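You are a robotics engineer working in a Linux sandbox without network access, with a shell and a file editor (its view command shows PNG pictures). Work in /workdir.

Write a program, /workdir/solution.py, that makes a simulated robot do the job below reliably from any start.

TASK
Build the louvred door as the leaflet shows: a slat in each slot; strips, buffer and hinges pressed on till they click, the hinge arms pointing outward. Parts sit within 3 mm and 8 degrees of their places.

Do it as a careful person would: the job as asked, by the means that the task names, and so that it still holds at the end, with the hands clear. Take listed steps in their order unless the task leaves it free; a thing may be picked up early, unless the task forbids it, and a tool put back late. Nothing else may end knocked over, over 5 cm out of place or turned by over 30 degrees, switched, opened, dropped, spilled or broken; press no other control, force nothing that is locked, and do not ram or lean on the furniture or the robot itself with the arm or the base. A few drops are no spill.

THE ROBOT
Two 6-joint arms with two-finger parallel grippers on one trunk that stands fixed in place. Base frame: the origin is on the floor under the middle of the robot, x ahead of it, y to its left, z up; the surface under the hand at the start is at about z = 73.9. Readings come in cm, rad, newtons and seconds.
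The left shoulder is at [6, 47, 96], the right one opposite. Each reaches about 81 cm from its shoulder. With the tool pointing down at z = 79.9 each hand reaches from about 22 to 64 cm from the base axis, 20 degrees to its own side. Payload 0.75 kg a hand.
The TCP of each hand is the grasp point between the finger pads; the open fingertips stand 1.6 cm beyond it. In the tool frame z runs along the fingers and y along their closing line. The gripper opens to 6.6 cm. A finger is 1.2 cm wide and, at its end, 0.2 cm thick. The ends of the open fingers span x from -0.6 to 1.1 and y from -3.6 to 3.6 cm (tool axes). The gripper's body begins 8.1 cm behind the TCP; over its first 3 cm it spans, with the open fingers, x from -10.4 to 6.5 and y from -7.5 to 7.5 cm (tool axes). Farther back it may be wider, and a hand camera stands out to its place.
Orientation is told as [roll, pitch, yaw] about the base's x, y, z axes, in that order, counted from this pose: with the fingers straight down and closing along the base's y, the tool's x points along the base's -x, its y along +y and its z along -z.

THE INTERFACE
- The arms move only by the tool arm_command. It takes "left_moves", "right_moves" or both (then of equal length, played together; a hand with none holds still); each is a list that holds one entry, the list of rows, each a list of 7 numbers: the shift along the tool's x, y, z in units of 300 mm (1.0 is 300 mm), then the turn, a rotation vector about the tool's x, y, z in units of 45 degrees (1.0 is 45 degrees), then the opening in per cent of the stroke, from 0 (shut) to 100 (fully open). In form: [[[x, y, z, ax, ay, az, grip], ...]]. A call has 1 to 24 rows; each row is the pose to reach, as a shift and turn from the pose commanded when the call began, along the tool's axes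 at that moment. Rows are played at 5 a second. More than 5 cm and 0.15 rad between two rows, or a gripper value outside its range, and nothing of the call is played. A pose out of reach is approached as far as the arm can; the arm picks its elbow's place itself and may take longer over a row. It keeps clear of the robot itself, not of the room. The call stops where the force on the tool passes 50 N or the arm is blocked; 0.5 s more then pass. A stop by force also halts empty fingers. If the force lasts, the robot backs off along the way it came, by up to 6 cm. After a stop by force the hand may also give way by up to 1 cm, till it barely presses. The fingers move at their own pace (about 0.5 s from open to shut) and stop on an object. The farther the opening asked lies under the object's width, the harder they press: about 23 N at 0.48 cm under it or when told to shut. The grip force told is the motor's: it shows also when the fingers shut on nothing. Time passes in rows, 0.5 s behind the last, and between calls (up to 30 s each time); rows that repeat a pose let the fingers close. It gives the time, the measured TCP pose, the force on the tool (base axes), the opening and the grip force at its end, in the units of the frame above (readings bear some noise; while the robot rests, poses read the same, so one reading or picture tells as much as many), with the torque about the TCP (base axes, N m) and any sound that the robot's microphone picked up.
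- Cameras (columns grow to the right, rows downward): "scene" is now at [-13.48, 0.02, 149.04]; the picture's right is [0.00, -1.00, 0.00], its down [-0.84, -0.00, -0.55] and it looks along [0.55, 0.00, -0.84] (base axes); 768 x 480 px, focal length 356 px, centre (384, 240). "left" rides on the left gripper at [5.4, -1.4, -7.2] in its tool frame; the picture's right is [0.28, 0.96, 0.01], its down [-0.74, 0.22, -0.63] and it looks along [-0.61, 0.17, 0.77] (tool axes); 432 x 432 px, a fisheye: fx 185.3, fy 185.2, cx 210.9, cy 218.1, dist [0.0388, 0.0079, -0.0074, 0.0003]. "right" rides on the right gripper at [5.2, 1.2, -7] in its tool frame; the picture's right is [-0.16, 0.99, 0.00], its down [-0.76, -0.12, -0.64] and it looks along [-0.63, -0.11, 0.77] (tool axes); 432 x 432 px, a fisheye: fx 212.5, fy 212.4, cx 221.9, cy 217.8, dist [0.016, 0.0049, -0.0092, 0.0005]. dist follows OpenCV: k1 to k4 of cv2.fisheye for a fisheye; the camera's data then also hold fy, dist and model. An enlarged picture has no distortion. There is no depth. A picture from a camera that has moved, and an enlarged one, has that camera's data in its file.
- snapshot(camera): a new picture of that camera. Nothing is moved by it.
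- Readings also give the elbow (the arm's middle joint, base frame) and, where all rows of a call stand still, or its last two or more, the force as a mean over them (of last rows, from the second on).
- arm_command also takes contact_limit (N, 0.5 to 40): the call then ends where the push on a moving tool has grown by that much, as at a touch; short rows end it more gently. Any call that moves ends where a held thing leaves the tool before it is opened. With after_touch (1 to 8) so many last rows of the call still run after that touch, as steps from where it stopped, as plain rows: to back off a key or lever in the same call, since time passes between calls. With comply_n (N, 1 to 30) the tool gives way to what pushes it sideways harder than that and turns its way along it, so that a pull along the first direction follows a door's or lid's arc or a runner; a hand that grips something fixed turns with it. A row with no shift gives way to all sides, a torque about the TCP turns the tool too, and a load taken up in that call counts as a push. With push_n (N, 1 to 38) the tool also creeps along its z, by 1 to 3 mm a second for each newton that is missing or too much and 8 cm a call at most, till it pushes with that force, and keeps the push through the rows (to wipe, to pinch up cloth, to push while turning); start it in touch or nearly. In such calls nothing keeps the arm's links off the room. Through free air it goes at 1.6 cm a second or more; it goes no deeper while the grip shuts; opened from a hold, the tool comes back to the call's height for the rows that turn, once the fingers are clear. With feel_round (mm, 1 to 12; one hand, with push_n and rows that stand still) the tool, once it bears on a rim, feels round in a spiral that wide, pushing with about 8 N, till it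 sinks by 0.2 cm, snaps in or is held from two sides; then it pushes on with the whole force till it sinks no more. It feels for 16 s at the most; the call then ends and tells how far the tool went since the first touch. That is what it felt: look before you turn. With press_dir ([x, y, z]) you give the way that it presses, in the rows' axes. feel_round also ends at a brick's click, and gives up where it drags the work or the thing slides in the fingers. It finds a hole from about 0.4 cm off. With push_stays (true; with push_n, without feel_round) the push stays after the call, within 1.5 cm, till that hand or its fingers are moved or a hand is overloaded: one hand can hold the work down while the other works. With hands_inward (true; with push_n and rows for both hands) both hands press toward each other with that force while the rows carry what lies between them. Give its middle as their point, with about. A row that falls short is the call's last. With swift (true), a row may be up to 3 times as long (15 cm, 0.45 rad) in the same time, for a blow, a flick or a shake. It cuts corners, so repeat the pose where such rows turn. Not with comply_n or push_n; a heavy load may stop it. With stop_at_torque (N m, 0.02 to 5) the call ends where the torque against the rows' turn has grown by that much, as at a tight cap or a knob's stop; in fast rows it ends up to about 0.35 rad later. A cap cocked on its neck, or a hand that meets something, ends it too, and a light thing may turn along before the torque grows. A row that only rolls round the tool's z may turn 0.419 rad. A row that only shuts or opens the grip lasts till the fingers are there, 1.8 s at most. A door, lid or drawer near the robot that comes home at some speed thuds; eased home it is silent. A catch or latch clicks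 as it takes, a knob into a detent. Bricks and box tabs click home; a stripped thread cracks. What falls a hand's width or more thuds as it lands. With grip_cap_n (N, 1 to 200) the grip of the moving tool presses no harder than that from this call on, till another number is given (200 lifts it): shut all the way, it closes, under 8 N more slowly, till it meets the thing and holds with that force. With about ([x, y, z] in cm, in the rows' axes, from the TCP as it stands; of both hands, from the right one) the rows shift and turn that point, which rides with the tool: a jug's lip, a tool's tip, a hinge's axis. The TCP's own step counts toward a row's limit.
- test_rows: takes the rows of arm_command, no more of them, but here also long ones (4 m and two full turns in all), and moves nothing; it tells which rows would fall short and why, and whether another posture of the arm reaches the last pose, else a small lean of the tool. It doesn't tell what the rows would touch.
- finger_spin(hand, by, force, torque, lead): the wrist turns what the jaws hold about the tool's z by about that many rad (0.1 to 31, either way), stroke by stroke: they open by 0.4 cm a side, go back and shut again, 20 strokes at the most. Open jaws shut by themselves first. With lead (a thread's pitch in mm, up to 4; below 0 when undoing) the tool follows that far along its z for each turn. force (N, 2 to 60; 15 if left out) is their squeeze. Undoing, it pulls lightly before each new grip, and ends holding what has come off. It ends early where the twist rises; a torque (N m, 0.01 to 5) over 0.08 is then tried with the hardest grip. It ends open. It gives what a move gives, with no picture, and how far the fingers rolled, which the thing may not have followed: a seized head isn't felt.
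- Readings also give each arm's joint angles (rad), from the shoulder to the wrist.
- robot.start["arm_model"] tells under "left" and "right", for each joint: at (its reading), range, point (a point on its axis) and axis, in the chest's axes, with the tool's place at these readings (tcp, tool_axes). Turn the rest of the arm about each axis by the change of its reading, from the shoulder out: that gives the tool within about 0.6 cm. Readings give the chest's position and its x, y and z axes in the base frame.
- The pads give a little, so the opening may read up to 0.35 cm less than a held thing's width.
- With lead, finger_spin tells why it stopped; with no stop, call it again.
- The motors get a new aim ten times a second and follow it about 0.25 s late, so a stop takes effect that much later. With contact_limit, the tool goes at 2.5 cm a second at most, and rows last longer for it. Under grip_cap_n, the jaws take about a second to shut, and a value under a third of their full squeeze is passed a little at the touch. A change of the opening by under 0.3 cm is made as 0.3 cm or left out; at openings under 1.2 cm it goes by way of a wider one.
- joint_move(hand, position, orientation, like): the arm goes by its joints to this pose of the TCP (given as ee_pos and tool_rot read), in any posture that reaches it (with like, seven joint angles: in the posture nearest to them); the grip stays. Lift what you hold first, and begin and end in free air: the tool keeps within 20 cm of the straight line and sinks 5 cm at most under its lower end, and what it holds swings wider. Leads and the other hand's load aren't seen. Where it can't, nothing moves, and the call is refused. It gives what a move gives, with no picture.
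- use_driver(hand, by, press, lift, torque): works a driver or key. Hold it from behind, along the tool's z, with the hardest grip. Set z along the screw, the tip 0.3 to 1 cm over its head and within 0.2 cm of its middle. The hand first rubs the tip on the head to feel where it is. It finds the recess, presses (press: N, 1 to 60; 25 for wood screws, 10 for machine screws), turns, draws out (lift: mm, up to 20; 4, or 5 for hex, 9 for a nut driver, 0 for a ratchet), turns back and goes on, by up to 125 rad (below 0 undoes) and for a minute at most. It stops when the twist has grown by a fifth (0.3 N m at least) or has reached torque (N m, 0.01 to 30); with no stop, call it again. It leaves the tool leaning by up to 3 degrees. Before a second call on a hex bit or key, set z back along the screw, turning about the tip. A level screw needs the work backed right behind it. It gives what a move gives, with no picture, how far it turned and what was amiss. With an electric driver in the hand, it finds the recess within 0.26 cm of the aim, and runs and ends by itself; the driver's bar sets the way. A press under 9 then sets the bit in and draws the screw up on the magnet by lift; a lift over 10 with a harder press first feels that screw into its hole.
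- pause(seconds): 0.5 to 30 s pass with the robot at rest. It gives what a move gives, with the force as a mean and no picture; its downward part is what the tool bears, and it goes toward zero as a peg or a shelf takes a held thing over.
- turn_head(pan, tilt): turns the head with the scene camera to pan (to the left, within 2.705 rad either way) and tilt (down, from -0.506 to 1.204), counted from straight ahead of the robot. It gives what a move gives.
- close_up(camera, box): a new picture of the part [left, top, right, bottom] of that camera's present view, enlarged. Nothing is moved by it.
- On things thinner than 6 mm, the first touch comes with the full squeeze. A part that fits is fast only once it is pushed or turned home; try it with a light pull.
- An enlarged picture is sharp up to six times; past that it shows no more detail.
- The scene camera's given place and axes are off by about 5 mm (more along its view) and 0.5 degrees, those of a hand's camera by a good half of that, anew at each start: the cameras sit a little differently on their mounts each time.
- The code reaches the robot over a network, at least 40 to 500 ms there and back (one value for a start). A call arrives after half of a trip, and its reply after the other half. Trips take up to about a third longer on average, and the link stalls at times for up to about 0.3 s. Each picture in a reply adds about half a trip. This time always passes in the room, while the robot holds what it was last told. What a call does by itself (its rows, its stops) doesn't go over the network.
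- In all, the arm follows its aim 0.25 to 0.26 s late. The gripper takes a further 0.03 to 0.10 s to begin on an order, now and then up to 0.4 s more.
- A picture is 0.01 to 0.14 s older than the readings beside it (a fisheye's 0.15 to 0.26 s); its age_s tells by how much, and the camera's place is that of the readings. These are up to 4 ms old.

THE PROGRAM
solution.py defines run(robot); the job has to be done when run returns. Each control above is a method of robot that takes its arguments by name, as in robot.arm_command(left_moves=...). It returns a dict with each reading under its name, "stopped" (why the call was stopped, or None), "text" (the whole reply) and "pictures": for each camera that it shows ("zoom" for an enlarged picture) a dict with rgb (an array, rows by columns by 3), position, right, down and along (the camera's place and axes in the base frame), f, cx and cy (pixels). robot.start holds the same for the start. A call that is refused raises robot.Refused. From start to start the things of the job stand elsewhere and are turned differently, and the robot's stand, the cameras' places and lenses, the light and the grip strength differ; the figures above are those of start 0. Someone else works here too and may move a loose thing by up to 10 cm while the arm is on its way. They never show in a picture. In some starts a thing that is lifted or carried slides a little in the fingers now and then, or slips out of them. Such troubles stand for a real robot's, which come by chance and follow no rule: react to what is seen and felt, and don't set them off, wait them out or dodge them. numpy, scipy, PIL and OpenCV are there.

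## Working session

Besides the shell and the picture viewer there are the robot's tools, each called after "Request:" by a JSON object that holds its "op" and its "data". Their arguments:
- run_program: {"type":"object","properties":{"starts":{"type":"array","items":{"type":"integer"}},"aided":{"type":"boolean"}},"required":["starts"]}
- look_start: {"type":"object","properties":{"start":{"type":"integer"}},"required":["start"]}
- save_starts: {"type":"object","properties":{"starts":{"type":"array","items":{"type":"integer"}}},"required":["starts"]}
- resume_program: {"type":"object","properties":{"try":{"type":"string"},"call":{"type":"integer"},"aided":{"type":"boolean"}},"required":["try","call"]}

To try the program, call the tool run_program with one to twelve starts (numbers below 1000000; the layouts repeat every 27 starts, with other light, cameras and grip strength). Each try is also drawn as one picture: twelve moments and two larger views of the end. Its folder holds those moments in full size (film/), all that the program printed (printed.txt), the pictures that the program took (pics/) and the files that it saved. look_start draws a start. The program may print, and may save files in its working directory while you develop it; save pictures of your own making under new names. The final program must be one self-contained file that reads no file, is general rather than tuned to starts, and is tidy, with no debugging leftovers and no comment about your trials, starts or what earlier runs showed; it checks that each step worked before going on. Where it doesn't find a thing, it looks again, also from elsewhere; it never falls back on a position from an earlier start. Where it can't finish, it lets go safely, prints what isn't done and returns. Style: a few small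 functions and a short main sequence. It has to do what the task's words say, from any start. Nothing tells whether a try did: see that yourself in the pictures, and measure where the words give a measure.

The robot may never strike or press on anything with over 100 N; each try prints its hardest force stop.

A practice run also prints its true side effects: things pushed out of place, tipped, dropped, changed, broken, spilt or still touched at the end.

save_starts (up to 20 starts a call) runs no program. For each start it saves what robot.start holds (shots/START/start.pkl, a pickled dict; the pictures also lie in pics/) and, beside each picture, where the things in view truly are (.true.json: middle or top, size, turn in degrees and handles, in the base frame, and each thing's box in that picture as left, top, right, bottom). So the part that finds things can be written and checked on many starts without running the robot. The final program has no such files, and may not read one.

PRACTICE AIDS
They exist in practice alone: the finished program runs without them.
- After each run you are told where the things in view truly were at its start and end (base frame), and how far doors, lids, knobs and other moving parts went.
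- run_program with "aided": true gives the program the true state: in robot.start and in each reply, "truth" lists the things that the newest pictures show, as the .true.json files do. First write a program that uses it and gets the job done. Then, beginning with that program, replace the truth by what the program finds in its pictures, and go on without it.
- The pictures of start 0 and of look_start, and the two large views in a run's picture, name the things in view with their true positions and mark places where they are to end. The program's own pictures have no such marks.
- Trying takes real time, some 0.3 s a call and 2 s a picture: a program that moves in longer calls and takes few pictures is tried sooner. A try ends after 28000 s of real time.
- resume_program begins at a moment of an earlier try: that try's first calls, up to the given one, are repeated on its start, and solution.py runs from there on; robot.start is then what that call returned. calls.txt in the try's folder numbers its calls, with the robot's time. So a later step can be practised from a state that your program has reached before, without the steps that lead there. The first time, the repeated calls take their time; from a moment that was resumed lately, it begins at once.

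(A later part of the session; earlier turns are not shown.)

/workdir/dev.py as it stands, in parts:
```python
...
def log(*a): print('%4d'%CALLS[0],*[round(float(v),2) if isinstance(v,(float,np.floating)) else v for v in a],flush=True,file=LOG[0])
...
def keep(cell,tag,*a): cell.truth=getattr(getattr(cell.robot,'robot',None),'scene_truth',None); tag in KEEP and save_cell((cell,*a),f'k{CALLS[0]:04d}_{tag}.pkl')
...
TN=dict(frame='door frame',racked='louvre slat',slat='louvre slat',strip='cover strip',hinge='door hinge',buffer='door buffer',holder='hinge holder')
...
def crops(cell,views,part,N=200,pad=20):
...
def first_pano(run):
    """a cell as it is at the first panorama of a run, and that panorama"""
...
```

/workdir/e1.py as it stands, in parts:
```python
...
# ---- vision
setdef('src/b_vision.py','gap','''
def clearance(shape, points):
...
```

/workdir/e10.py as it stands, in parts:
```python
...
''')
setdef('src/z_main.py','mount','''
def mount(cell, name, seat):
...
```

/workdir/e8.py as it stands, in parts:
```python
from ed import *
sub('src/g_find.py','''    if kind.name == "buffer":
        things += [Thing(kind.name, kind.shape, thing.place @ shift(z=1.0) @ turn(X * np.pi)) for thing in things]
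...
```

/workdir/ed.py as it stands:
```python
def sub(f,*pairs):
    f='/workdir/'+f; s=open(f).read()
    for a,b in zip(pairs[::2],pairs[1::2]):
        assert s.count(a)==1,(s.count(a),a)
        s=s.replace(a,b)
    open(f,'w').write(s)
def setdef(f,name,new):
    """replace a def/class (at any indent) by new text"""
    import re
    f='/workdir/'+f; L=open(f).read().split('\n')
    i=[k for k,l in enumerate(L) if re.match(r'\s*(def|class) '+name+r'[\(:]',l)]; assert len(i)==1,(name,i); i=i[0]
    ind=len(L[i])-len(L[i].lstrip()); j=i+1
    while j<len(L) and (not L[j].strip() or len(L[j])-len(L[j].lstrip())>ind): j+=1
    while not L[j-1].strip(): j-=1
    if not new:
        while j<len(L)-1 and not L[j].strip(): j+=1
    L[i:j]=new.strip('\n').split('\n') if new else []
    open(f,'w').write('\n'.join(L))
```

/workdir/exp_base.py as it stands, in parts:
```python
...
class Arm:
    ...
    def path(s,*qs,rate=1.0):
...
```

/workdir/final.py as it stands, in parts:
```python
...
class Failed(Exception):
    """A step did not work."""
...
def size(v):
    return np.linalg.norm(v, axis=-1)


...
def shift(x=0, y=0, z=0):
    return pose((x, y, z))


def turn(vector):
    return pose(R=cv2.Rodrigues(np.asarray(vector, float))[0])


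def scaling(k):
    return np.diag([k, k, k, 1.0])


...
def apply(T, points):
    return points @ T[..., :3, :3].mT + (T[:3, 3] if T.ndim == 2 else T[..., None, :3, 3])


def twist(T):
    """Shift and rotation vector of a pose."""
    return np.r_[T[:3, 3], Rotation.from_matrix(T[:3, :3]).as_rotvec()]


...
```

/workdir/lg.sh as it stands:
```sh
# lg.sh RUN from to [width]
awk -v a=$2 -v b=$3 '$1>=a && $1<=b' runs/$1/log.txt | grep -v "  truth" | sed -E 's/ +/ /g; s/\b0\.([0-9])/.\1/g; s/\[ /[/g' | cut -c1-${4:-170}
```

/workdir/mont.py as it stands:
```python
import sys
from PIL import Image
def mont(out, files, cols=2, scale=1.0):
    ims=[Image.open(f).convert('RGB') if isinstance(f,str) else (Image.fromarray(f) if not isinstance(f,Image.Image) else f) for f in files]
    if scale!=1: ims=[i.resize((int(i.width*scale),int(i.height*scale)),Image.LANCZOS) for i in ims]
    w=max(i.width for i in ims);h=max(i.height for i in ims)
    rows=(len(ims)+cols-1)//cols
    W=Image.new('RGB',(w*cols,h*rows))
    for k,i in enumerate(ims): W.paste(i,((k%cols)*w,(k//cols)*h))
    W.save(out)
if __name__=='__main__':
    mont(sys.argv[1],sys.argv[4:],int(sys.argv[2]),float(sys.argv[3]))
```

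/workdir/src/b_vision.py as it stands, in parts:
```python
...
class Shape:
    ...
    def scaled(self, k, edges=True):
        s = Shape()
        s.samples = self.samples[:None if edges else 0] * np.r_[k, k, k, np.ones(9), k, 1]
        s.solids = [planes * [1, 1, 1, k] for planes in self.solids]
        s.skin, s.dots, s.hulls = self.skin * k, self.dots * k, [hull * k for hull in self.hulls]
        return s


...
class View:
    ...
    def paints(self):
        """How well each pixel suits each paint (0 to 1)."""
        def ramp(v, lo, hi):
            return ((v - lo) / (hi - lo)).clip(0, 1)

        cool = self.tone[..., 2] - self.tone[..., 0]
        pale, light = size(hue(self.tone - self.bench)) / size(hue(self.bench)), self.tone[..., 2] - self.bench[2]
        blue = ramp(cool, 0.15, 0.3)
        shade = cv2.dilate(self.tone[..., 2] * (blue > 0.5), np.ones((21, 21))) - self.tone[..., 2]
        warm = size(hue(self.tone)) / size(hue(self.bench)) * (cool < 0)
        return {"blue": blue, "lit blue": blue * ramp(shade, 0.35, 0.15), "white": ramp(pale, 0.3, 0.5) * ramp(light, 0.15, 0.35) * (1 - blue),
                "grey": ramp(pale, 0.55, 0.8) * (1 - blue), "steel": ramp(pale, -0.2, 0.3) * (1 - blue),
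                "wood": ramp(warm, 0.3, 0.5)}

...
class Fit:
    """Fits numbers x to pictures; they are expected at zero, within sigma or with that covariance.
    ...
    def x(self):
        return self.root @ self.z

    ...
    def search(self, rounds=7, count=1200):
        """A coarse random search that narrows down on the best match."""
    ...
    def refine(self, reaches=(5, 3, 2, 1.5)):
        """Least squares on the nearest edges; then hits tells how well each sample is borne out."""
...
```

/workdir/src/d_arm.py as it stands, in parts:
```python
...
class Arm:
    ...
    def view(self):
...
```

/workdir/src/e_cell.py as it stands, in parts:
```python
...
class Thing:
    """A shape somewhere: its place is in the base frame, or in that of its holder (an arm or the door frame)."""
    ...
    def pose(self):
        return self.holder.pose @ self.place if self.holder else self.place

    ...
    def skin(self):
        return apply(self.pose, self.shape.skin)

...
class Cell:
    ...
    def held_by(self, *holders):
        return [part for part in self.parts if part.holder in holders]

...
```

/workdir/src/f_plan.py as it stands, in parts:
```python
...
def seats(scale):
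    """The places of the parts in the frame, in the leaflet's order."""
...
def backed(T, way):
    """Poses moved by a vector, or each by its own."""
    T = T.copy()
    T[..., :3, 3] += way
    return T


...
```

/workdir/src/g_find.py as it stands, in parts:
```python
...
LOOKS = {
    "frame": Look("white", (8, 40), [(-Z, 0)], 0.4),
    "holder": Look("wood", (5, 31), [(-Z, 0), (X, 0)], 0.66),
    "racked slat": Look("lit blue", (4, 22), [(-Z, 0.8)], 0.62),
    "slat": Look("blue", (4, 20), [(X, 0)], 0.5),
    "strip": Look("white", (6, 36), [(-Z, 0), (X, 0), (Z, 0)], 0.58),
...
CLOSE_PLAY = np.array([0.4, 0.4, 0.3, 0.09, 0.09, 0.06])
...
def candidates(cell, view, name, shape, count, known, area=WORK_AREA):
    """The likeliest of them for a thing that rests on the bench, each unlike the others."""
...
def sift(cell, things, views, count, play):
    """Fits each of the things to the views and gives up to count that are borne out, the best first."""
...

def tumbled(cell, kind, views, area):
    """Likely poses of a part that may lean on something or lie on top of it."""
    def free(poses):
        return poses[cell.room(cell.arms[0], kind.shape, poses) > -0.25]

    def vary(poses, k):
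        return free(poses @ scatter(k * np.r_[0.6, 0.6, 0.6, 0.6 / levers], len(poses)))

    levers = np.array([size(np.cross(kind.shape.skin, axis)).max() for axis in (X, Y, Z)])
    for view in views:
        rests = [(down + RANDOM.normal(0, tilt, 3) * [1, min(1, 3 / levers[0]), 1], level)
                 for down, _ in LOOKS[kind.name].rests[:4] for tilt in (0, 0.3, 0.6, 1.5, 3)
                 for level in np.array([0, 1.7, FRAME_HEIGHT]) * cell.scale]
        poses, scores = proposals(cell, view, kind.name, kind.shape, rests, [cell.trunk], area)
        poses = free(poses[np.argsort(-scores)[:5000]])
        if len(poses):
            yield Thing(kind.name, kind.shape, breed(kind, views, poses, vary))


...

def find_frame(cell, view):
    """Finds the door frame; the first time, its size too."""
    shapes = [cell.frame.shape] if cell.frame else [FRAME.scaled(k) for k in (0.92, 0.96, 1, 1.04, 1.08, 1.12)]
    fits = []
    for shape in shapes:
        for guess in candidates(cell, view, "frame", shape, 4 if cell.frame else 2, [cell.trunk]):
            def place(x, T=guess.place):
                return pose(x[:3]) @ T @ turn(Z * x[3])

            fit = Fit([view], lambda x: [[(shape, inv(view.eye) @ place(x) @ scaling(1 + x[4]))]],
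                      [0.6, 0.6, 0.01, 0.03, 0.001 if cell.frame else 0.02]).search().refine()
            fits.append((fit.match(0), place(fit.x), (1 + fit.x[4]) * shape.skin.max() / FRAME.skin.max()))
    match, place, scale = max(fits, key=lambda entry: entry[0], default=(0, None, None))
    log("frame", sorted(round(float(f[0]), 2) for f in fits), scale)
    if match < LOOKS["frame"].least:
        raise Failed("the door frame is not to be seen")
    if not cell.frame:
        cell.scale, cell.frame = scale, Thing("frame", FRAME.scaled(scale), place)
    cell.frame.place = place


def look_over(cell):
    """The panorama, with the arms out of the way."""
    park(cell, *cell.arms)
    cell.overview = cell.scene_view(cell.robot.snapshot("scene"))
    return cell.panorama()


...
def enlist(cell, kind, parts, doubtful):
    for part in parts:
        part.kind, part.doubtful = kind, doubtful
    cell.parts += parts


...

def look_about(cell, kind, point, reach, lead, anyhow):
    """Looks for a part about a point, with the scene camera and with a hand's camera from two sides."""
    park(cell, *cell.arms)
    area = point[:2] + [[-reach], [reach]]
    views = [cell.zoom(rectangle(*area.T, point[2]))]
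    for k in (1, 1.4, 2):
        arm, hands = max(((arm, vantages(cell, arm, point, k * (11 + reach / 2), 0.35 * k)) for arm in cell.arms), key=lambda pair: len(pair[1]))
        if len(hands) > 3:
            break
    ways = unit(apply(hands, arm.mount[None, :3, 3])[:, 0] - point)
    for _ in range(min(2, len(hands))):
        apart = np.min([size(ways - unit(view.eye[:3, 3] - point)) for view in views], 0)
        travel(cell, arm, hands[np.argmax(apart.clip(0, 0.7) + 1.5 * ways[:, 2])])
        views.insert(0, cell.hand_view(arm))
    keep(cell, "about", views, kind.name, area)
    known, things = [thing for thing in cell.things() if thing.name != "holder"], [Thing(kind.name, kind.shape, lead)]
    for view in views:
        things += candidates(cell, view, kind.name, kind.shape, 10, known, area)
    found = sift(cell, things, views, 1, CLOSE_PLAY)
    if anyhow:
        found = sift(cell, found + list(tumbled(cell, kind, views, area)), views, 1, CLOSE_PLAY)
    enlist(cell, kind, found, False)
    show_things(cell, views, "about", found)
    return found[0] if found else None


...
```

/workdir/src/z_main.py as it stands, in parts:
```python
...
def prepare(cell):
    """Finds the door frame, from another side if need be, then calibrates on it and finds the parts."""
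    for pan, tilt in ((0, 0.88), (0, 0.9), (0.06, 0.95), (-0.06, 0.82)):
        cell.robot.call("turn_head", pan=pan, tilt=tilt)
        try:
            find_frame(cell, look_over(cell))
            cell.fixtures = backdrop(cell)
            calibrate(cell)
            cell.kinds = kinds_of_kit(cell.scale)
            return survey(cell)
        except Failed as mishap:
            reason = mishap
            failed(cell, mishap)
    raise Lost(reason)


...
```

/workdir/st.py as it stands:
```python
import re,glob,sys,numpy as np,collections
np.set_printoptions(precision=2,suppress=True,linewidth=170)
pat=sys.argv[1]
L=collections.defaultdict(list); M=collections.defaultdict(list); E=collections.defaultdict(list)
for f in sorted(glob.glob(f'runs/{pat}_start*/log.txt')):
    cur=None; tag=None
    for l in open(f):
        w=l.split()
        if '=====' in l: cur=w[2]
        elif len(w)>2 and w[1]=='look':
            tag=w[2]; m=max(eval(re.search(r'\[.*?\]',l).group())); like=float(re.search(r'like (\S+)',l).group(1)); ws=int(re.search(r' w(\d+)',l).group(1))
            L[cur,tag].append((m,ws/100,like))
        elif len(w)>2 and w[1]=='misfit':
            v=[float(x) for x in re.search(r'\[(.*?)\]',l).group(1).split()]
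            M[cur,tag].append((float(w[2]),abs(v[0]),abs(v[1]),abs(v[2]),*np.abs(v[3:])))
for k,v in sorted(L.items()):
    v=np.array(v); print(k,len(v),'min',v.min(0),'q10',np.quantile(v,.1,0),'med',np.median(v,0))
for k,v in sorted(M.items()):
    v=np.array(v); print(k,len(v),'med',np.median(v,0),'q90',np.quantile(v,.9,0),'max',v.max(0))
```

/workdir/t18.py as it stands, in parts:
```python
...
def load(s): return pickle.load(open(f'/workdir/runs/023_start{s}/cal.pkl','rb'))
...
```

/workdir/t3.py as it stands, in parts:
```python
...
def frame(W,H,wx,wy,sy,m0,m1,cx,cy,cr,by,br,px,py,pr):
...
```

```bash
cd /workdir && cat > e11.py <<'E'
from ed import *
setdef('src/g_find.py','find_frame','''
def find_frame(cell, view):
    """Finds the door frame; the first time, its size too."""
    def fitted(T, scale):
        def place(x):
            return pose(x[:3]) @ T @ turn(Z * x[3])

        fit = Fit([view], lambda x: [[(FRAME, inv(view.eye) @ place(x) @ scaling(scale + x[4]))]],
                  [0.6, 0.6, 0.01, 0.03, 0.001 if cell.frame else 0.02]).search().refine()
        return fit.match(0), place(fit.x), scale + fit.x[4]

    def best():
        return max(fits, key=lambda fit: fit[0], default=(0, pose(), 1))

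    fits = [fitted(cell.frame.place, cell.scale)] if cell.frame else []
    for scale in [cell.scale] if cell.frame else np.arange(0.9, 1.13, 0.025):
        fits += [fitted(guess.place, scale) for guess in candidates(cell, view, "frame", FRAME.scaled(scale), 6, [cell.trunk])]
    fits += [fitted(best()[1] @ turn(Z * angle), best()[2]) for angle in (0, np.pi)]
    match, place, scale = best()
    log("frame", sorted({round(float(f[0]), 2) for f in fits})[-6:], scale, twist(place))
    if match < LOOKS["frame"].least:
        raise Failed("the door frame is not to be seen")
    if not cell.frame:
        cell.scale, cell.frame = scale, Thing("frame", FRAME.scaled(scale), place)
    cell.frame.place = place
''')
sub('src/g_find.py','[(-Z, 0)], 0.4)','[(-Z, 0)], 0.52)')
sub('src/b_vision.py','"white": ramp(pale, 0.3, 0.5)','"white": ramp(pale, 0.22, 0.42)')
sub('src/z_main.py','''            find_frame(cell, look_over(cell))
''','''            view, cell.frame = look_over(cell), None
            find_frame(cell, view)
''')
E
python e11.py; cat > t47.py <<'E'
from dev import *
import dev,re
runs=[os.path.basename(d) for d in sorted(glob.glob('runs/02[78]_*')+glob.glob('runs/03[12]_*'))][::-1][int(sys.argv[1])::2][:9]
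for run in runs:
    cell,v=first_pano(run); t=time.time(); print(run,end=' '); find_frame(cell,v)
print(time.time()-t)
E
for i in 0 1; do python t47.py $i > o_$i.txt 2>&1 & done; wait; cat o_0.txt o_1.txt
```

```text
032_start46    0 frame [0.45, 0.5, 0.57, 0.58, 0.74, 0.92] 0.97 [42.219 -6.244 77.3    0.     0.     2.818]
032_start42    0 frame [0.43, 0.49, 0.52, 0.53, 0.72, 0.86] 0.95 [43.35   1.053 77.215 -0.    -0.    -2.995]
032_start32    0 frame [0.42, 0.45, 0.5, 0.64, 0.65, 0.82] 0.94 [41.44   9.331 76.96  -0.    -0.    -3.054]
031_start34    0 frame [0.34, 0.46, 0.55, 0.58, 0.67, 0.85] 0.95 [39.936  2.044 76.961 -0.    -0.    -1.752]
031_start31    0 frame [0.39, 0.43, 0.46, 0.48, 0.71, 0.86] 0.98 [42.298 -0.748 77.045  0.     0.     0.141]
031_start27    0 frame [0.37, 0.39, 0.49, 0.6, 0.71, 0.89] 1.02 [44.799 -2.731 77.385 -0.    -0.    -1.757]
028_start44    0 frame [0.35, 0.36, 0.39, 0.6, 0.71, 0.89] 0.96 [43.588  3.437 77.129 -0.    -0.    -1.667]
028_start39    0 frame [0.4, 0.41, 0.48, 0.51, 0.68, 0.87] 1.07 [48.133  4.155 77.215  0.     0.     3.12 ]
028_start36    0 frame [0.54, 0.62, 0.72, 0.73, 0.89, 0.9] 1.05 [47.53  -7.257 77.386 -0.    -0.    -1.607]
6.765589475631714
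032_start43    0 frame [0.31, 0.32, 0.58, 0.68, 0.69, 0.85] 0.98 [40.412 10.33  77.215  0.     0.    -1.464]
032_start40    0 frame [0.4, 0.41, 0.42, 0.54, 0.58, 0.75] 1.03 [37.687 -9.845 77.3    0.     0.    -1.527]
031_start38    0 frame [0.39, 0.57, 0.64, 0.73, 0.74, 0.92] 0.99 [39.673  2.205 77.385 -0.    -0.    -1.629]
031_start32    0 frame [0.42, 0.43, 0.5, 0.64, 0.65, 0.82] 0.94 [41.379  9.321 77.044 -0.    -0.    -3.054]
031_start30    0 frame [0.42, 0.43, 0.48, 0.53, 0.69, 0.85] 0.95 [38.1    0.416 77.47   0.     0.    -0.276]
028_start45    0 frame [0.49, 0.52, 0.6, 0.69, 0.83, 0.84] 1.02 [39.053 -8.85  77.13   0.     0.    -0.336]
028_start41    0 frame [0.54, 0.55, 0.56, 0.57, 0.62, 0.74] 1.06 [40.803  7.113 77.64   0.     0.     3.025]
028_start37    0 frame [0.35, 0.37, 0.43, 0.5, 0.76, 0.95] 1.06 [43.014  2.596 77.215  0.     0.    -1.523]
028_start35    0 frame [0.34, 0.35, 0.39, 0.4, 0.69, 0.89] 0.94 [41.162 -0.504 77.045 -0.    -0.    -1.596]
5.667036771774292
```

```bash
cd /workdir && sh lg.sh 032_start42 620 935 175 | grep -v "find \(hinge\|buffer\|holder\|racked\)"; grep -h -B1 EMPTY runs/032_*/log.txt | grep " look " | awk '{print $4}' | sort | tr '\n' ' '
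```

```text
 620 witness 148 4.26
 624 err 2.76 [.022 .093 .111 -0. .002 .003] .98
 629 look hover [.65] 191/274 153/246 65/109 w60 | 333/404 108/131 236/275 w75 like .53 [.08 .04 .08 -.01 -.02 -.01] [-.02 -0. .01 0. 0. 0. ]
 629 misfit 2.91 .39 [.168 .292 2.71 -.013 -.012 -.005]
 631 err 1.76 [-.247 -.046 .043 .004 -.003 -.005] 1.01
 636 look hover [.71] 198/262 171/249 95/139 w65 | 356/431 98/134 258/289 w73 like .62 [-.01 .01 -.01 0. 0. 0. ] [.01 -0. -.01 0. 0. -0. ]
 636 misfit 1.57 .38 [-.186 -.223 1.516 -.003 .014 .008]
 636 DROP strip [42.564 8.613 77.859]
 638 FAILED dropped
 646 NOW [([42.4, 9.8, 77.1], 9.0, 96), ([48.7, -26.2, 73.8], 3.0, 0)]
 652 frame [.29, .37, .46, .84] .96
 652 find [] 0 []
 652 find strip 4 ['*77', '45', '41', '40', '38', '34', '32'] [49.1 -26.3 73. ]
 652 witness 268 4.56
 655 witness 149 3.9
 663 look seated [.49] 154/237 122/243 94/273 w35 | 199/257 136/164 236/258 w77 like .68 [-.03 -.04 .12 .03 .01 0. ] [-.02 .01 .03 -0. 0. 0. ]
 663 misfit .14 .1 [.043 -.014 .095 -.001 .035 .001]
 663 push left [.059 -.337 -.94 ] -8.09
 667 witness 75 3.14
 675 look seated [.49] 133/242 147/306 37/99 w39 | 146/167 212/316 181/201 w67 like .61 [.14 -.04 -.1 .02 0. -0. ] [-.03 -0. .03 -0. 0. 0. ]
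 675 misfit .21 .2 [.065 .163 -.131 .004 .022 -.002]
 678 err .25 [-.067 .074 .153 -.002 -.003 -.005] 1.52
 680 press 8.4 11.63 False [0. 0. 0.]
 681 press 17.64 6.14 False [-.135 .164 -.729]
 682 press 25.2 16.34 False [-.125 .131 -.728]
 683 press 30.66 24.27 False [-.127 .171 -.75 ]
 684 press 34.86 30.66 False [-.092 .154 -.742]
 685 press 38.64 34.78 False [-.098 .143 -.739]
 686 press 42.0 37.43 False [-.092 .154 -.742]
 690 push left [.03 -.171 -.985] -9.03
 694 witness 79 3.07
 701 look seated [.51] 133/268 117/308 194/292 w39 | 130/150 348/500 190/209 w69 like .35 [.46 .06 -.01 .03 .04 0. ] [.01 .01 -0. 0. 0. -0. ]
 701 FAILED the strip is not where it should be
 712 frame [.3, .37, .46, .84] .96
 712 find [] 0 []
 712 find strip 4 ['*77', '*65', '52', '45', '43', '41', '39'] [49.1 -26.3 73. ] [77.5 -17.1 74.5]
 712 witness 237 4.65
 714 witness 232 3.53
 721 look seated [.57] 193/292 106/258 223/372 w40 | 116/136 129/187 230/260 w69 like .58 [.04 -.03 -.13 -.07 -.01 0. ] [-.01 -.01 .01 0. 0. -0. ]
 721 misfit .28 .12 [.035 .04 -.143 -.005 -.073 .003]
 721 push left [-.03 -.171 -.985] -9.19
 724 witness 54 2.74
 732 look seated [.46] 103/242 93/183 9/19 w43 | 138/147 368/526 171/189 w70 like .41 [.09 .03 -.26 .01 0. 0. ] [-.02 .01 .03 -0. 0. 0. ]
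 732 FAILED the strip is not where it should be
 744 frame [.36, .38, .45, .83] .96
 744 find [] 0 []
 744 find strip 4 ['*77', '45', '39', '39', '34', '33', '33'] [49.1 -26.3 73. ]
 753 find strip 1 ['36']
 753 find strip 1 ['42', '36', '32']
 762 find strip 1 ['*78', '78', '78', '78'] [48.9 -26.2 73.2]
 762 pick right w1.4 at [0. -2.4 1.1] z[0. .8 -.6] x[-0. -.6 -.8] 5.56 0 [0. 0. 0.]
 767 look pick [.78] 126/167 183/227 w72 like .67 [-.04 0. .04 -0. 0. -0. ]
 771 err 0 [-.116 .01 .019 .003 -.008 -0. ] 2.21
 772 closed 1.24 1.4
 776 look lifted [.78] 46/71 155/183 w65 like .5 [.24 .03 .19 -0. 0. 0. ]
 776 bring 2.25 4.88 0
 778 witness 185 4.25
 782 err 2.76 [.238 -.027 .061 -.001 .003 -.003] 1.02
 787 look hover [.73] 217/295 45/69 22/24 w65 | 343/461 120/158 218/242 w62 like .45 [-.02 .02 .01 .01 .01 -0. ] [-.03 0. .01 -0. 0. -0. ]
 787 misfit 2.7 .12 [.076 -.032 2.582 -.008 -.008 -.003]
 789 err 1.76 [.013 -.083 .043 .001 -.003 -.001] 1.03
 794 look hover [.66] 190/291 47/70 29/42 w64 | 339/457 74/105 229/256 w62 like .38 [-.01 .01 .01 .01 -0. -0. ] [-.01 0. .01 -0. -0. 0. ]
 794 misfit 1.73 .16 [.12 .048 1.686 .003 -.006 -.002]
 796 err 1.31 [-.022 .02 .095 .001 -0. .005] 1.02
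 797 rel .9 [.093 .022 .972 .001 .003 -.001] [2.1 5.7 2.3]
 798 rel .5 [.083 .009 .551 -.003 -.001 -.002] [-4.9 -13.2 5.9]
 799 rel .1 [-.007 .096 .349 0. -.006 .002] [-5.9 -14.7 6.6]
 804 look in [.66, .62] 195/288 45/70 27/45 w55 | 278/371 41/68 224/252 w62 like .4 [-.02 .01 .03 0. 0. -0. ] [-0. -.01 .01 0. 0. 0. ]
 804 misfit .29 .13 [-.029 .126 .278 .001 -.006 0. ]
 804 press 7.6 16.49 False [0. 0. 0.]
 805 press 15.96 15.26 False [-.004 -.028 -.15 ]
 806 press 22.8 22.76 False [.008 -.001 -.128]
 807 press 27.74 30.22 False [.013 .045 -.146]
 808 press 31.54 38.01 False [.108 -.031 -.134]
 809 press 34.96 40.7 False [.073 -.047 -.182]
 810 press 38.0 42.95 False [.055 -.055 -.206]
 812 TEXT ['heard: snap'] ['heard']
 814 ===== strip 9
 814 witness 498 5.36
 817 witness 84 3.95
 825 look seated [.34] 132/302 67/277 24/83 w25 | 369/470 116/146 121/128 w78 like .57 [.05 .04 -.16 -.01 .01 -0. ] [.03 .04 -.02 0. 0. -0. ]
 825 EMPTY strip False
 835 frame [.3, .4, .44, .78] .96
 835 find [] 0 []
 835 find strip 3 ['39', '35', '30', '30', '25', '25']
 843 find strip 1 ['0']
 843 find strip 1 ['34', '32', '8']
 854 find strip 1 ['23']
 854 find strip 1 ['*64', '44', '21'] [65.4 -.8 75.1]
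 854 pick left w1.4 at [0. 2.4 1.1] z[0. -.8 -.6] x[-0. -.6 .8] inf 0 [0. 0. 0.]
 855 pick left w2.9 at [-14.5 0. -.5] z[0. .7 -.7] x[-0. .7 .7] 3.89 0 [0. 0. 0.]
 855 pick right w2.9 at [14.5 0. -.5] z[0. -.3 -1. ] x[-0. 1. -.3] .89 0 [0. 0. 0.]
 855 pick left w1.4 at [0. 2.4 1.1] z[0. -.8 -.6] x[-0. -.6 .8] inf 0 [0. 0. 0.]
 855 pick left w1.4 at [0. 2.4 1.1] z[0. -.8 -.6] x[-0. -.6 .8] inf 0 [0. 0. 0.]
 855 pick left w1.4 at [0. 2.4 1.1] z[0. -.8 -.6] x[-0. -.6 .8] inf 0 [0. 0. 0.]
 855 pick left w1.4 at [0. 2.4 1.1] z[0. -.8 -.6] x[-0. -.6 .8] inf 0 [0. 0. 0.]
 855 pick left w1.4 at [0. 2.4 1.1] z[0. -.8 -.6] x[-0. -.6 .8] inf 0 [0. 0. 0.]
 855 pick left w1.4 at [0. 2.4 1.1] z[0. -.8 -.6] x[-0. -.6 .8] inf 0 [0. 0. 0.]
 855 pick left w1.4 at [0. 2.4 1.1] z[0. -.8 -.6] x[-0. -.6 .8] inf 0 [0. 0. 0.]
 855 pick left w1.4 at [0. 2.4 1.1] z[0. -.8 -.6] x[-0. -.6 .8] inf 0 [0. 0. 0.]
 855 make room inf [inf inf inf inf inf inf inf inf]
 855 pick left w1.4 at [0. 2.4 1.1] z[0. -.8 -.6] x[-0. -.6 .8] inf 0 [0. 0. 0.]
 855 FAILED no hand can get at the strip
 862 frame [.27, .4, .44, .79] .96
 862 find [] 0 []
 862 find strip 3 ['39', '32', '30', '25', '22', '21']
 870 find strip 1 ['57', '51', '31', '29']
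 870 find strip 1 ['43', '38', '36']
 878 frame [.31, .31, .39, .39] .96
 878 FAILED the door frame is not to be seen
 885 frame [.27, .31, .32, .36] .96
 885 FAILED the door frame is not to be seen
 892 frame [.34, .36, .41, .78] .96
 892 find [] 0 []
 892 find strip 3 ['39', '32', '30', '28', '28', '21']
 900 find strip 1 ['49']
 900 find strip 1 ['*59', '29', '27'] [42.9 8.5 76.4]
 900 pick right w1.4 at [0. 0. 1.1] z[0. .7 -.7] x[-0. -.7 -.7] 5.16 0 [0. 0. 0.]
 907 look pick [.66] 96/140 69/107 w65 like .6 [-.2 -.07 .08 -.01 .01 -0. ]
 911 err 0 [-.305 -.002 -.165 -.001 .003 .001] .8
 912 closed 1.22 1.4
 916 look lifted [.73] 40/47 62/90 w68 like .57 [.2 .02 .33 0. -.05 -0. ]
 916 bring 1.08 8.96 0
 917 TEXT ['stopped in row 2 (right hand): the force on the tool passed its limit at 50 N (the readings are from after the stop); the commanded pose is now the measured one'] 
 917 FAILED the right arm stopped: stopped in row 2 (right hand): the force on the tool passed its limit at 50 N (the readings are from after the stop); the commanded pose is 
 920 TEXT ['stopped in row 2 (right hand): the force on the tool passed its limit at 50 N (the readings are from after the stop); the commanded pose is now the measured one'] 
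 921 TEXT ['stopped in row 4 (right hand): the force on the tool passed its limit at 50 N (the readings are from after the stop); the commanded pose is now the measured one'] 
 921 FAILED the right arm stopped: stopped in row 4 (right hand): the force on the tool passed its limit at 50 N (the readings are from after the stop); the commanded pose is 
 924 TEXT ['stopped in row 2 (right hand): the force on the tool passed its limit at 50 N (the readings are from after the stop); the commanded pose is now the measured one'] 
 925 TEXT ['stopped in row 4 (right hand): the force on the tool passed its limit at 50 N (the readings are from after the stop); the commanded pose is now the measured one'] 
 925 FAILED the right arm stopped: stopped in row 4 (right hand): the force on the tool passed its limit at 50 N (the readings are from after the stop); the commanded pose is 
 927 TEXT ['stopped in row 6 (right hand): the force on the tool passed its limit at 50 N (the readings are from after the stop); the commanded pose is now the measured one'] 
 928 TEXT ['stopped in row 3 (right hand): the force on the tool passed its limit at 50 N (the readings are from after the stop); the commanded pose is now the measured one'] 
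 928 FAILED the right arm stopped: stopped in row 3 (right hand): the force on the tool passed its limit at 50 N (the readings are from after the stop); the commanded pose is 
 930 TEXT ['stopped in row 7 (right hand): the force on the tool passed its limit at 50 N (the readings are from after the stop); the commanded pose is now the measured one'] 
 931 TEXT ['stopped in row 4 (right hand): the force on the tool passed its limit at 50 N (the readings are from after the stop); the commanded pose is now the measured one'] 
 931 FAILED the right arm stopped: stopped in row 4 (right hand): the force on the tool passed its limit at 50 N (the readings are from after the stop); the commanded pose is 
 933 TEXT ['stopped in row 7 (right hand): the held thing left the tool; the commanded pose is now the measured one'] []
[0.19] [0.21] [0.21] [0.22] [0.23] [0.27] [0.2] [0.2] [0.31] [0.31] [0.32] [0.33] [0.34] [0.34] [0.35] [0.3] [0.44] [0.44] [0.4] [0.52] 
```

```bash
cd /workdir; sh lg.sh 032_start43 270 400 175 | grep -v "find \(hinge\|buffer\|holder\|strip\)" | head -60; python st.py '03[12]' | grep seated; python st.py '028' | grep seated
```

```text
 270 err 4.31 [-.156 .147 -.186 -.006 -.006 .003] 1.27
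 275 look hover [.92] 114/123 35/39 81/86 w86 | 367/407 328/376 184/196 w85 like .68 [0. 0. .01 -0. -0. -0. ] [0. 0. -.01 -0. -0. -0. ]
 275 misfit 4.58 .3 [.13 .229 -4.505 -.009 .005 .003]
 276 DROP slat [41.835 4.132 78.561]
 278 FAILED dropped
 285 NOW []
 291 frame [.25, .27, .71, .89] .99
 291 find racked slat 6 ['*94', '*92', '*91', '*90', '*88', '56', '54', '53', '46'] [38.5 43.6 76.1] [35.5 48.8 76.1] [37. 46.2 76.1]
 291 find [] 3 []
 291 witness 253 5.01
 294 witness 50 4.19
 301 look seated [.59] 58/85 26/85 64/78 w34 | 464/514 402/472 284/302 w85 like .07 [.29 -1.03 .13 .03 .02 .14] [.02 .01 -.02 -0. 0. 0. ]
 312 find slat 1 ['16']
 312 find slat 1 ['43', '41', '38']
 312 pick left w0.6 at [0. -2.5 .8] z[0. .3 -1. ] x[-0. -1. -.3] 7.18 0 [0. 0. 0.]
 318 look pick [.86] 79/98 101/109 w80 like .86 [.04 .03 -.02 -0. -0. -0. ]
 322 err 0 [.005 .075 .002 -.005 -0. .002] 1.93
 323 closed .48 .6
 327 look lifted [.83] 56/76 92/100 w73 like .54 [.02 -.04 .02 .01 .01 .01]
 327 bring inf 5.11 0
 327 swap w0.6 at [0. 0. .8] z[0. .3 -1. ] x[-0. -1. -.3]
 336 look meet [.83] 70/95 70/78 86/97 w72 like .46 [-.06 -.01 -.13 -.02 0. -.01]
 339 err 0 [-.034 .079 .034 -.004 0. .001] 1.8
 340 closed .48 .6
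 347 look taken [.81] 81/110 46/56 95/107 w73 like .94 [.06 -.01 -.01 -0. -0. 0. ]
 349 bring 1.24 9.09 -1
 350 witness 195 6.49
 353 err 5.31 [.022 .037 .202 .001 .001 -.002] 1.4
 358 look hover [.85] 105/122 43/55 75/84 w77 | 346/401 292/338 163/180 w85 like .86 [-.07 0. -.03 -.01 -0. -0. ] [.05 .4 -0. 0. 0. -.01]
 358 misfit 5.4 .4 [.237 -.087 -5.352 -.006 -.005 -.019]
 360 err 4.31 [.078 -.083 .119 -.001 -0. .004] 1.37
 365 look hover [.75] 88/122 47/55 61/82 w71 | 338/390 266/312 166/184 w84 like .81 [0. -.01 .02 -0. -0. -0. ] [.01 0. 0. -0. -0. -0. ]
 365 misfit 4.16 .11 [.067 .021 -4.146 .002 0. .004]
 367 err 3.86 [.057 .094 -.008 0. -.001 -.001] 1.36
 368 rel 3.31 [-.075 -.182 -3.407 .001 -.002 .007] [-11.3 -13.7 3.2]
 369 rel 2.86 [-.103 -.336 -3.191 .002 -.002 -.001] [-10. -13. 5.8]
 370 rel 2.41 [-.29 -.495 -2.89 .007 -.004 -.01 ] [-8.4 -12.7 8.1]
 375 look in [.83] 89/121 48/55 77/79 w73 | 322/380 244/284 175/195 w84 like .65 [-.02 0. -.02 -.02 -.01 -0. ] [.22 .54 -.01 -0. -0. .02]
 375 misfit 3.37 .14 [.06 -.082 -3.18 .024 -.017 -.003]
 377 err 5.31 [.161 -.155 -.07 -.001 .001 -.003] 1.35
 382 look hover [.91] 112/122 48/56 81/83 w83 | 336/392 288/336 162/179 w85 like .73 [.01 .02 -.01 -0. .01 0. ] [-.06 -.1 0. -0. 0. -0. ]
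 382 misfit 5.38 .2 [.173 .058 -5.312 -.009 .006 -.001]
 384 err 4.31 [.039 -.041 .04 -.001 .003 0. ] 1.33
 389 look hover [.93] 115/122 48/56 80/82 w83 | 328/384 272/315 164/183 w85 like .65 [.01 -0. .02 -.01 -0. 0. ] [0. 0. -.01 0. -0. 0. ]
 389 misfit 4.24 .12 [-.112 .024 -4.205 .004 -.001 -.001]
 393 err 3.86 [.227 -.22 .161 .006 .004 -.002] 1.32
 394 rel 3.31 [-.229 -.171 -3.584 .001 -.005 .005] [-11.2 -13.4 5. ]
 395 rel 2.86 [-.083 -.083 -3.217 -.003 -.002 .005] [-11.2 -13. 5.8]
 396 rel 2.41 [-.317 -.282 -3.028 .005 -.005 -.004] [-10.3 -14.1 6.8]
('buffer', 'seated') 6 min [0.18 0.15 0.09] q10 [0.2  0.16 0.11] med [0.46 0.39 0.26]
('hinge', 'seated') 6 min [0.2 0.1 0.5] q10 [0.21 0.13 0.5 ] med [0.24 0.18 0.64]
('slat', 'seated') 85 min [0.19 0.11 0.  ] q10 [0.44 0.28 0.  ] med [0.94 0.7  0.6 ]
('strip', 'seated') 15 min [0.31 0.23 0.22] q10 [0.31 0.26 0.37] med [0.46 0.36 0.58]
('buffer', 'seated') 3 med [0.13 0.02 0.03 0.13 0.   0.   0.  ] q90 [0.16 0.04 0.04 0.16 0.   0.01 0.  ] max [0.17 0.04 0.04 0.16 0.01 0.01 0.  ]
('hinge', 'seated') 1 med [0.25 0.03 0.01 0.22 0.01 0.   0.03] q90 [0.25 0.03 0.01 0.22 0.01 0.   0.03] max [0.25 0.03 0.01 0.22 0.01 0.   0.03]
('slat', 'seated') 72 med [0.07 0.07 0.01 0.02 0.   0.01 0.  ] q90 [0.09 0.08 0.04 0.03 0.   0.01 0.  ] max [0.11 0.12 0.22 0.05 0.01 0.01 0.01]
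('strip', 'seated') 6 med [0.21 0.04 0.02 0.14 0.   0.03 0.  ] q90 [0.25 0.06 0.1  0.17 0.   0.06 0.  ] max [0.28 0.07 0.16 0.19 0.01 0.07 0.01]
('buffer', 'seated') 2 min [0.62 0.55 0.5 ] q10 [0.62 0.55 0.5 ] med [0.65 0.56 0.51]
('hinge', 'seated') 3 min [0.18 0.14 0.46] q10 [0.28 0.24 0.47] med [0.68 0.65 0.51]
('slat', 'seated') 80 min [0.81 0.61 0.29] q10 [0.91 0.7  0.48] med [0.95 0.7  0.61]
('buffer', 'seated') 2 med [0.04 0.02 0.05 0.04 0.   0.   0.01] q90 [0.04 0.04 0.06 0.04 0.   0.   0.01] max [0.04 0.05 0.06 0.04 0.01 0.   0.01]
('hinge', 'seated') 2 med [0.23 0.05 0.04 0.15 0.01 0.01 0.01] q90 [0.3  0.09 0.06 0.21 0.02 0.01 0.02] max [0.32 0.09 0.07 0.23 0.02 0.01 0.02]
('slat', 'seated') 80 med [0.07 0.06 0.   0.02 0.   0.01 0.  ] q90 [0.1  0.08 0.02 0.04 0.   0.01 0.  ] max [0.13 0.11 0.08 0.06 0.01 0.02 0.  ]
```

```bash
cd /workdir && python -c "
import cv2,numpy as np
a,b=[cv2.imread('runs/032_start43/'+f) for f in ('f0301_seated.jpg','f0312_about.jpg')]; cv2.imwrite('v.png',cv2.resize(np.vstack([a,b]),None,fx=.42,fy=.42,interpolation=cv2.INTER_AREA))"; ls runs/03[12]*/k*about.pkl | wc -l
```

```text
126
```

View /workdir/v.png

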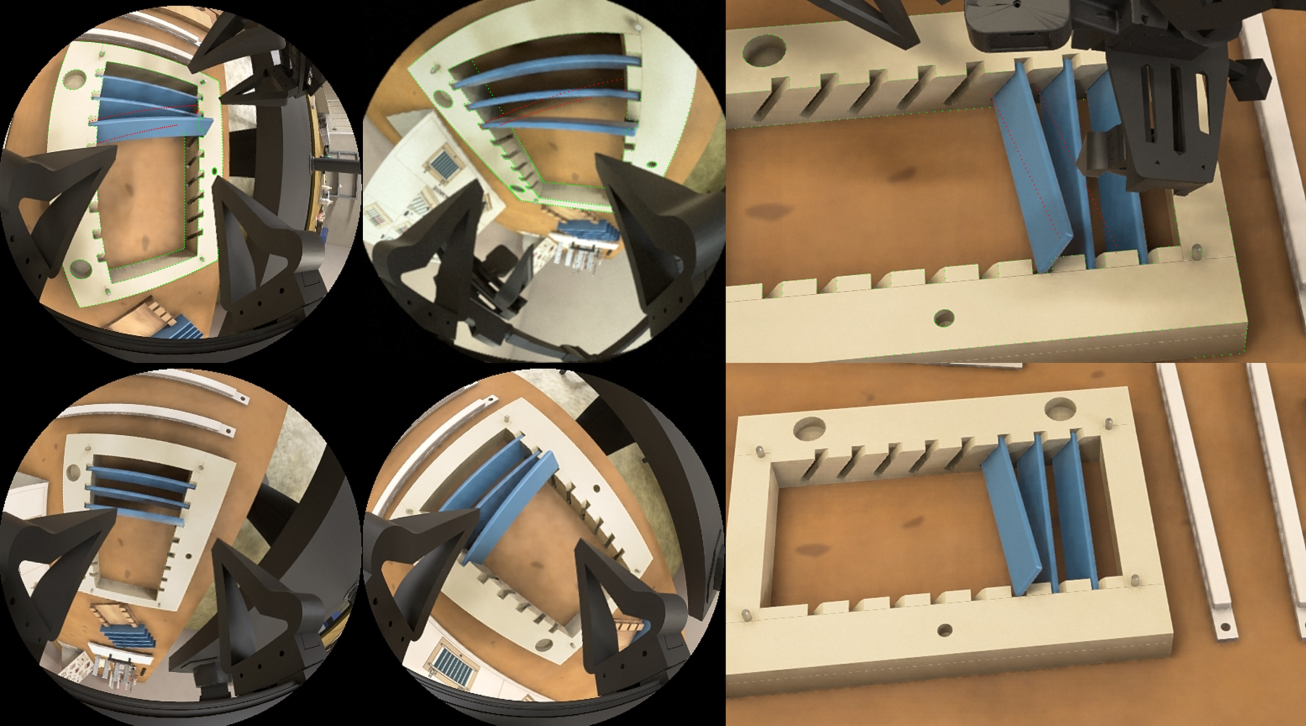

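```bash
cd /workdir && cat > t48.py <<'E'
"""lists the stored hunts with the true loose parts in their areas"""
from dev import *
def cases():
    for f in sorted(glob.glob('runs/028*/k*about.pkl')+glob.glob('runs/03*/k*about.pkl')):
        cell,views,name,area=pickle.load(open(f,'rb'))[:4]
        if np.ptp(area[:,0])!=32 and abs(np.ptp(area[:,0])-32)>.01: continue
        known=[p.skin.mean(0) for p in cell.parts if p.kind.name==name]
        tr=[t for t in cell.truth if t['name']==TN[name] and all(size(k-t['centre'])>1.3 for k in known) and np.all(np.clip(t['centre'][:2],*area)==t['centre'][:2])]
        yield f,cell,views,name,area,tr
if __name__=='__main__':
    for f,cell,views,name,area,tr in cases():
        d=size(area.mean(0)-cell.frame.pose[:2,3])
        print(f[5:-10],name,'d%d'%d,[(apply(inv(cell.frame.pose),np.array(t['centre'])).round(1).tolist(),t['tilt']) for t in tr])
E
python t48.py | awk '{printf "%s;  ", $0} END {print ""}' | sed 's/_start/ /g; s/, /,/g'
```

```text
Traceback (most recent call last):
  File "/workdir/t48.py", line 11, in <module>
    for f,cell,views,name,area,tr in cases():
                                     ~~~~~^^
  File "/workdir/t48.py", line 8, in cases
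    tr=[t for t in cell.truth if t['name']==TN[name] and all(size(k-t['centre'])>1.3 for k in known) and np.all(np.clip(t['centre'][:2],*area)==t['centre'][:2])]
                   ^^^^^^^^^^
AttributeError: 'Cell' object has no attribute 'truth'. Did you mean: 'trunk'?
```

```bash
cd /workdir && sed -i "s#glob.glob('runs/028\*/k\*about.pkl')+##" t48.py && python t48.py | awk '{printf "%s;  ", $0} END {print ""}' | sed 's/_start/ /g; s/, /,/g'
```

```text
031 27/k0331 slat d4 [([0.1,-0.0,-1.5],17)];  031 27/k0361 slat d0 [([0.1,-0.0,-1.5],17)];  031 27/k0512 slat d5 [([-7.2,-0.3,-3.3],180)];  031 27/k0899 strip d7 [([-0.0,-8.1,0.9],0)];  031 27/k0980 strip d27 [];  031 27/k0988 strip d23 [];  031 27/k0998 strip d7 [([-0.4,-4.1,0.5],180)];  031 30/k0318 slat d2 [([-6.8,-1.7,-1.1],13)];  031 30/k0764 slat d8 [([5.8,3.7,0.4],179)];  031 30/k0851 slat d37 [];  031 30/k0860 slat d29 [];  031 30/k0869 slat d2 [([5.8,3.7,0.4],179)];  031 30/k1043 strip d7 [([0.1,-7.8,1.8],0)];  031 30/k1271 hinge d13 [([-14.6,14.7,-1.3],61)];  031 30/k1346 hinge d46 [];  031 30/k1356 hinge d40 [];  031 30/k1364 hinge d13 [([-14.6,14.6,-1.3],61)];  031 30/k1374 hinge d23 [];  031 30/k1384 hinge d32 [];  031 30/k1392 hinge d29 [];  031 30/k1401 hinge d52 [];  031 30/k1410 hinge d50 [];  031 30/k1419 hinge d2 [];  031 30/k1429 hinge d22 [];  031 30/k1439 hinge d17 [];  031 30/k1449 hinge d24 [([-14.6,14.6,-1.3],61)];  031 30/k1474 hinge d21 [([-14.3,14.0,-1.2],134)];  031 30/k1621 buffer d9 [([3.6,-10.4,0.9],91)];  031 31/k0491 slat d40 [([3.6,39.2,-0.9],180)];  031 32/k0487 slat d42 [([-0.5,-43.2,-1.5],9)];  031 34/k0659 slat d6 [([-6.6,0.3,0.3],0)];  031 34/k0674 slat d45 [];  031 34/k0684 slat d37 [];  031 34/k0693 slat d6 [([-6.6,0.3,0.3],0)];  031 34/k0990 hinge d9 [([-7.7,-17.0,-75.9],38)];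  031 34/k1082 hinge d48 [];  031 34/k1091 hinge d47 [];  031 34/k1101 hinge d9 [];  031 34/k1109 hinge d26 [];  031 34/k1117 hinge d35 [];  031 34/k1125 hinge d31 [];  031 34/k1134 hinge d55 [];  031 34/k1143 hinge d53 [];  031 34/k1153 hinge d4 [([-9.4,11.6,0.9],0)];  031 34/k1163 hinge d23 [([-9.4,11.6,0.9],0)];  031 34/k1172 hinge d16 [];  031 34/k1181 hinge d21 [([-9.4,11.6,0.9],0)];  031 34/k1190 hinge d31 [([-9.4,11.6,0.9],0)];  031 34/k1198 hinge d27 [];  031 34/k1206 hinge d45 [];  031 34/k1214 hinge d51 [];  031 34/k1222 hinge d48 [];  031 38/k0161 slat d29 [([-42.7,-0.1,-0.8],90)];  031 38/k1185 buffer d10 [([-0.4,-1.8,-2.4],91)];  031 38/k1234 buffer d1 [([-0.1,0.2,-2.4],91)];  032 32/k0152 slat d12 [([10.8,-0.2,0.3],180)];  032 32/k0775 strip d7 [([0.3,-4.5,0.6],180)];  032 42/k0753 strip d7 [([-0.3,-9.2,0.8],96)];  032 42/k0843 strip d27 [];  032 42/k0854 strip d38 [];  032 42/k0870 strip d21 [];  032 42/k0900 strip d21 [];  032 43/k0312 slat d6 [([5.5,-0.2,-0.1],125)];  032 43/k0696 slat d61 [];  032 43/k1083 slat d56 [([60.0,-20.8,-3.0],0)];  032 46/k0355 slat d0 [([-3.1,1.1,-1.1],14)];  
```

```bash
cd /workdir && cat > e12.py <<'E'
from ed import *
sub('src/g_find.py','''    known, things = [thing for thing in cell.things() if thing.name != "holder"], [Thing(kind.name, kind.shape, lead)]
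    for view in views:
        things += candidates(cell, view, kind.name, kind.shape, 10, known, area)
    found = sift(cell, things, views, 1, CLOSE_PLAY)
    if anyhow:
        found = sift(cell, found + list(tumbled(cell, kind, views, area)), views, 1, CLOSE_PLAY)
    enlist(''','''    found = make_out(cell, kind, views, area, lead, anyhow)
    enlist(''','keep(cell, "about", views, kind.name, area)','keep(cell, "about", views, kind.name, area, lead)',
'def look_about(','''def make_out(cell, kind, views, area, lead, anyhow):
    """The part that these views show in an area, if any: resting on the bench, or lying anyhow."""
    known, things = [thing for thing in cell.things() if thing.name != "holder"], [Thing(kind.name, kind.shape, lead)]
    for view in views:
        things += candidates(cell, view, kind.name, kind.shape, 10, known, area)
    if anyhow:
        things += tumbled(cell, kind, views, area, lead)
    return sift(cell, things, views, 1, CLOSE_PLAY)


def look_about(''','def tumbled(cell, kind, views, area):','def tumbled(cell, kind, views, area, lead):')
E
python e12.py; cat > t49.py <<'E'
"""hunt benchmark: t49.py part-of-2 [regex]"""
from dev import *
import dev,re,t48
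NEG='30/k1419|30/k1439|34/k1101|34/k1172|42/k0843|42/k0854|42/k0870|42/k0900|27/k0988|30/k0860'
SKIP='34/k0990|34/k11[6-9][013]|27/k0361|30/k1449'
dev.log=lambda *a:None; lk=likeness; n=0
for f,cell,views,name,area,tr in t48.cases():
    if not (tr or re.search(NEG,f)) or re.search(SKIP,f) or (len(sys.argv)>2 and not re.search(sys.argv[2],f+name)): continue
    n+=1
    if n%2!=int(sys.argv[1]): continue
    seat=cell.frame.pose@seats(cell.scale)[len(cell.held_by(cell.frame))][1]
    lead=backed(seat,np.r_[area.mean(0)-seat[:2,3],3]) if size(area.mean(0)-seat[:2,3])<5 else shift(*area.mean(0),90)
    R=[]; dev.likeness=lambda c,t,v:(R.append((lk(c,t,v),t)),R[-1][0])[1]; t0=time.time()
    found=make_out(cell,cell.kinds[name],views,area,lead,True)
    def ok(t):
        mid=apply(t.pose,(t.shape.skin.min(0)+t.shape.skin.max(0))/2); return any(size(mid-u['centre'])<1.3 for u in tr)
    print(f[5:8]+f[14:-10],name,'true %d false %d'%tuple(100*max([s for s,t in R if ok(t)==k],default=0) for k in (True,False)),'OK' if found and ok(found[0]) else 'WRONG' if found else 'MISS' if tr else 'none','%ds'%(time.time()-t0),flush=True)
    best=max(R,key=lambda p:p[0])[1]; cv2.imwrite(f'o1/h{f[5:8]}{f[14:16]}{f[17:22]}.png',crops(cell,views,best,160)[...,::-1])
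E
cat > t49.sh <<'E'
for i in 0 1; do python t49.py $i "$@" > o_$i.txt 2>&1 & done; wait; cat o_0.txt o_1.txt | sort -k2,2 -k1,1 | paste - -
E
sh t49.sh
```

```text
03130/k1621 buffer true 67 false 7 OK 7s	03138/k1185 buffer true 40 false 31 OK 8s
03138/k1234 buffer true 58 false 3 OK 11s	03130/k1271 hinge true 44 false 39 MISS 39s
03130/k1364 hinge true 64 false 39 OK 48s	03130/k1419 hinge true 0 false 38 none 34s
03130/k1439 hinge true 0 false 33 none 29s	03130/k1474 hinge true 59 false 43 OK 44s
03134/k1101 hinge true 0 false 33 none 39s	03134/k1153 hinge true 0 false 50 WRONG 40s
03134/k1172 hinge true 0 false 46 none 28s	03127/k0331 slat true 80 false 30 OK 9s
03127/k0512 slat true 79 false 2 OK 11s	03130/k0318 slat true 77 false 2 OK 8s
03130/k0764 slat true 0 false 29 MISS 10s	03130/k0860 slat true 0 false 0 none 0s
03130/k0869 slat true 55 false 5 OK 13s	03131/k0491 slat true 77 false 50 OK 5s
03132/k0487 slat true 87 false 0 OK 6s	03134/k0659 slat true 47 false 0 MISS 10s
03134/k0693 slat true 55 false 22 OK 10s	03138/k0161 slat true 55 false 54 OK 8s
03232/k0152 slat true 92 false 4 OK 6s	03243/k0312 slat true 0 false 38 MISS 8s
03243/k1083 slat true 58 false 83 WRONG 8s	03246/k0355 slat true 83 false 43 OK 11s
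03127/k0899 strip true 50 false 22 MISS 25s	03127/k0988 strip true 0 false 24 none 19s
03127/k0998 strip true 63 false 3 OK 23s	03130/k1043 strip true 53 false 28 MISS 21s
03232/k0775 strip true 69 false 18 OK 23s	03242/k0753 strip true 43 false 32 MISS 22s
03242/k0843 strip true 0 false 30 none 9s	03242/k0854 strip true 0 false 64 WRONG 16s
03242/k0870 strip true 0 false 46 none 21s	03242/k0900 strip true 0 false 42 none 21s
```

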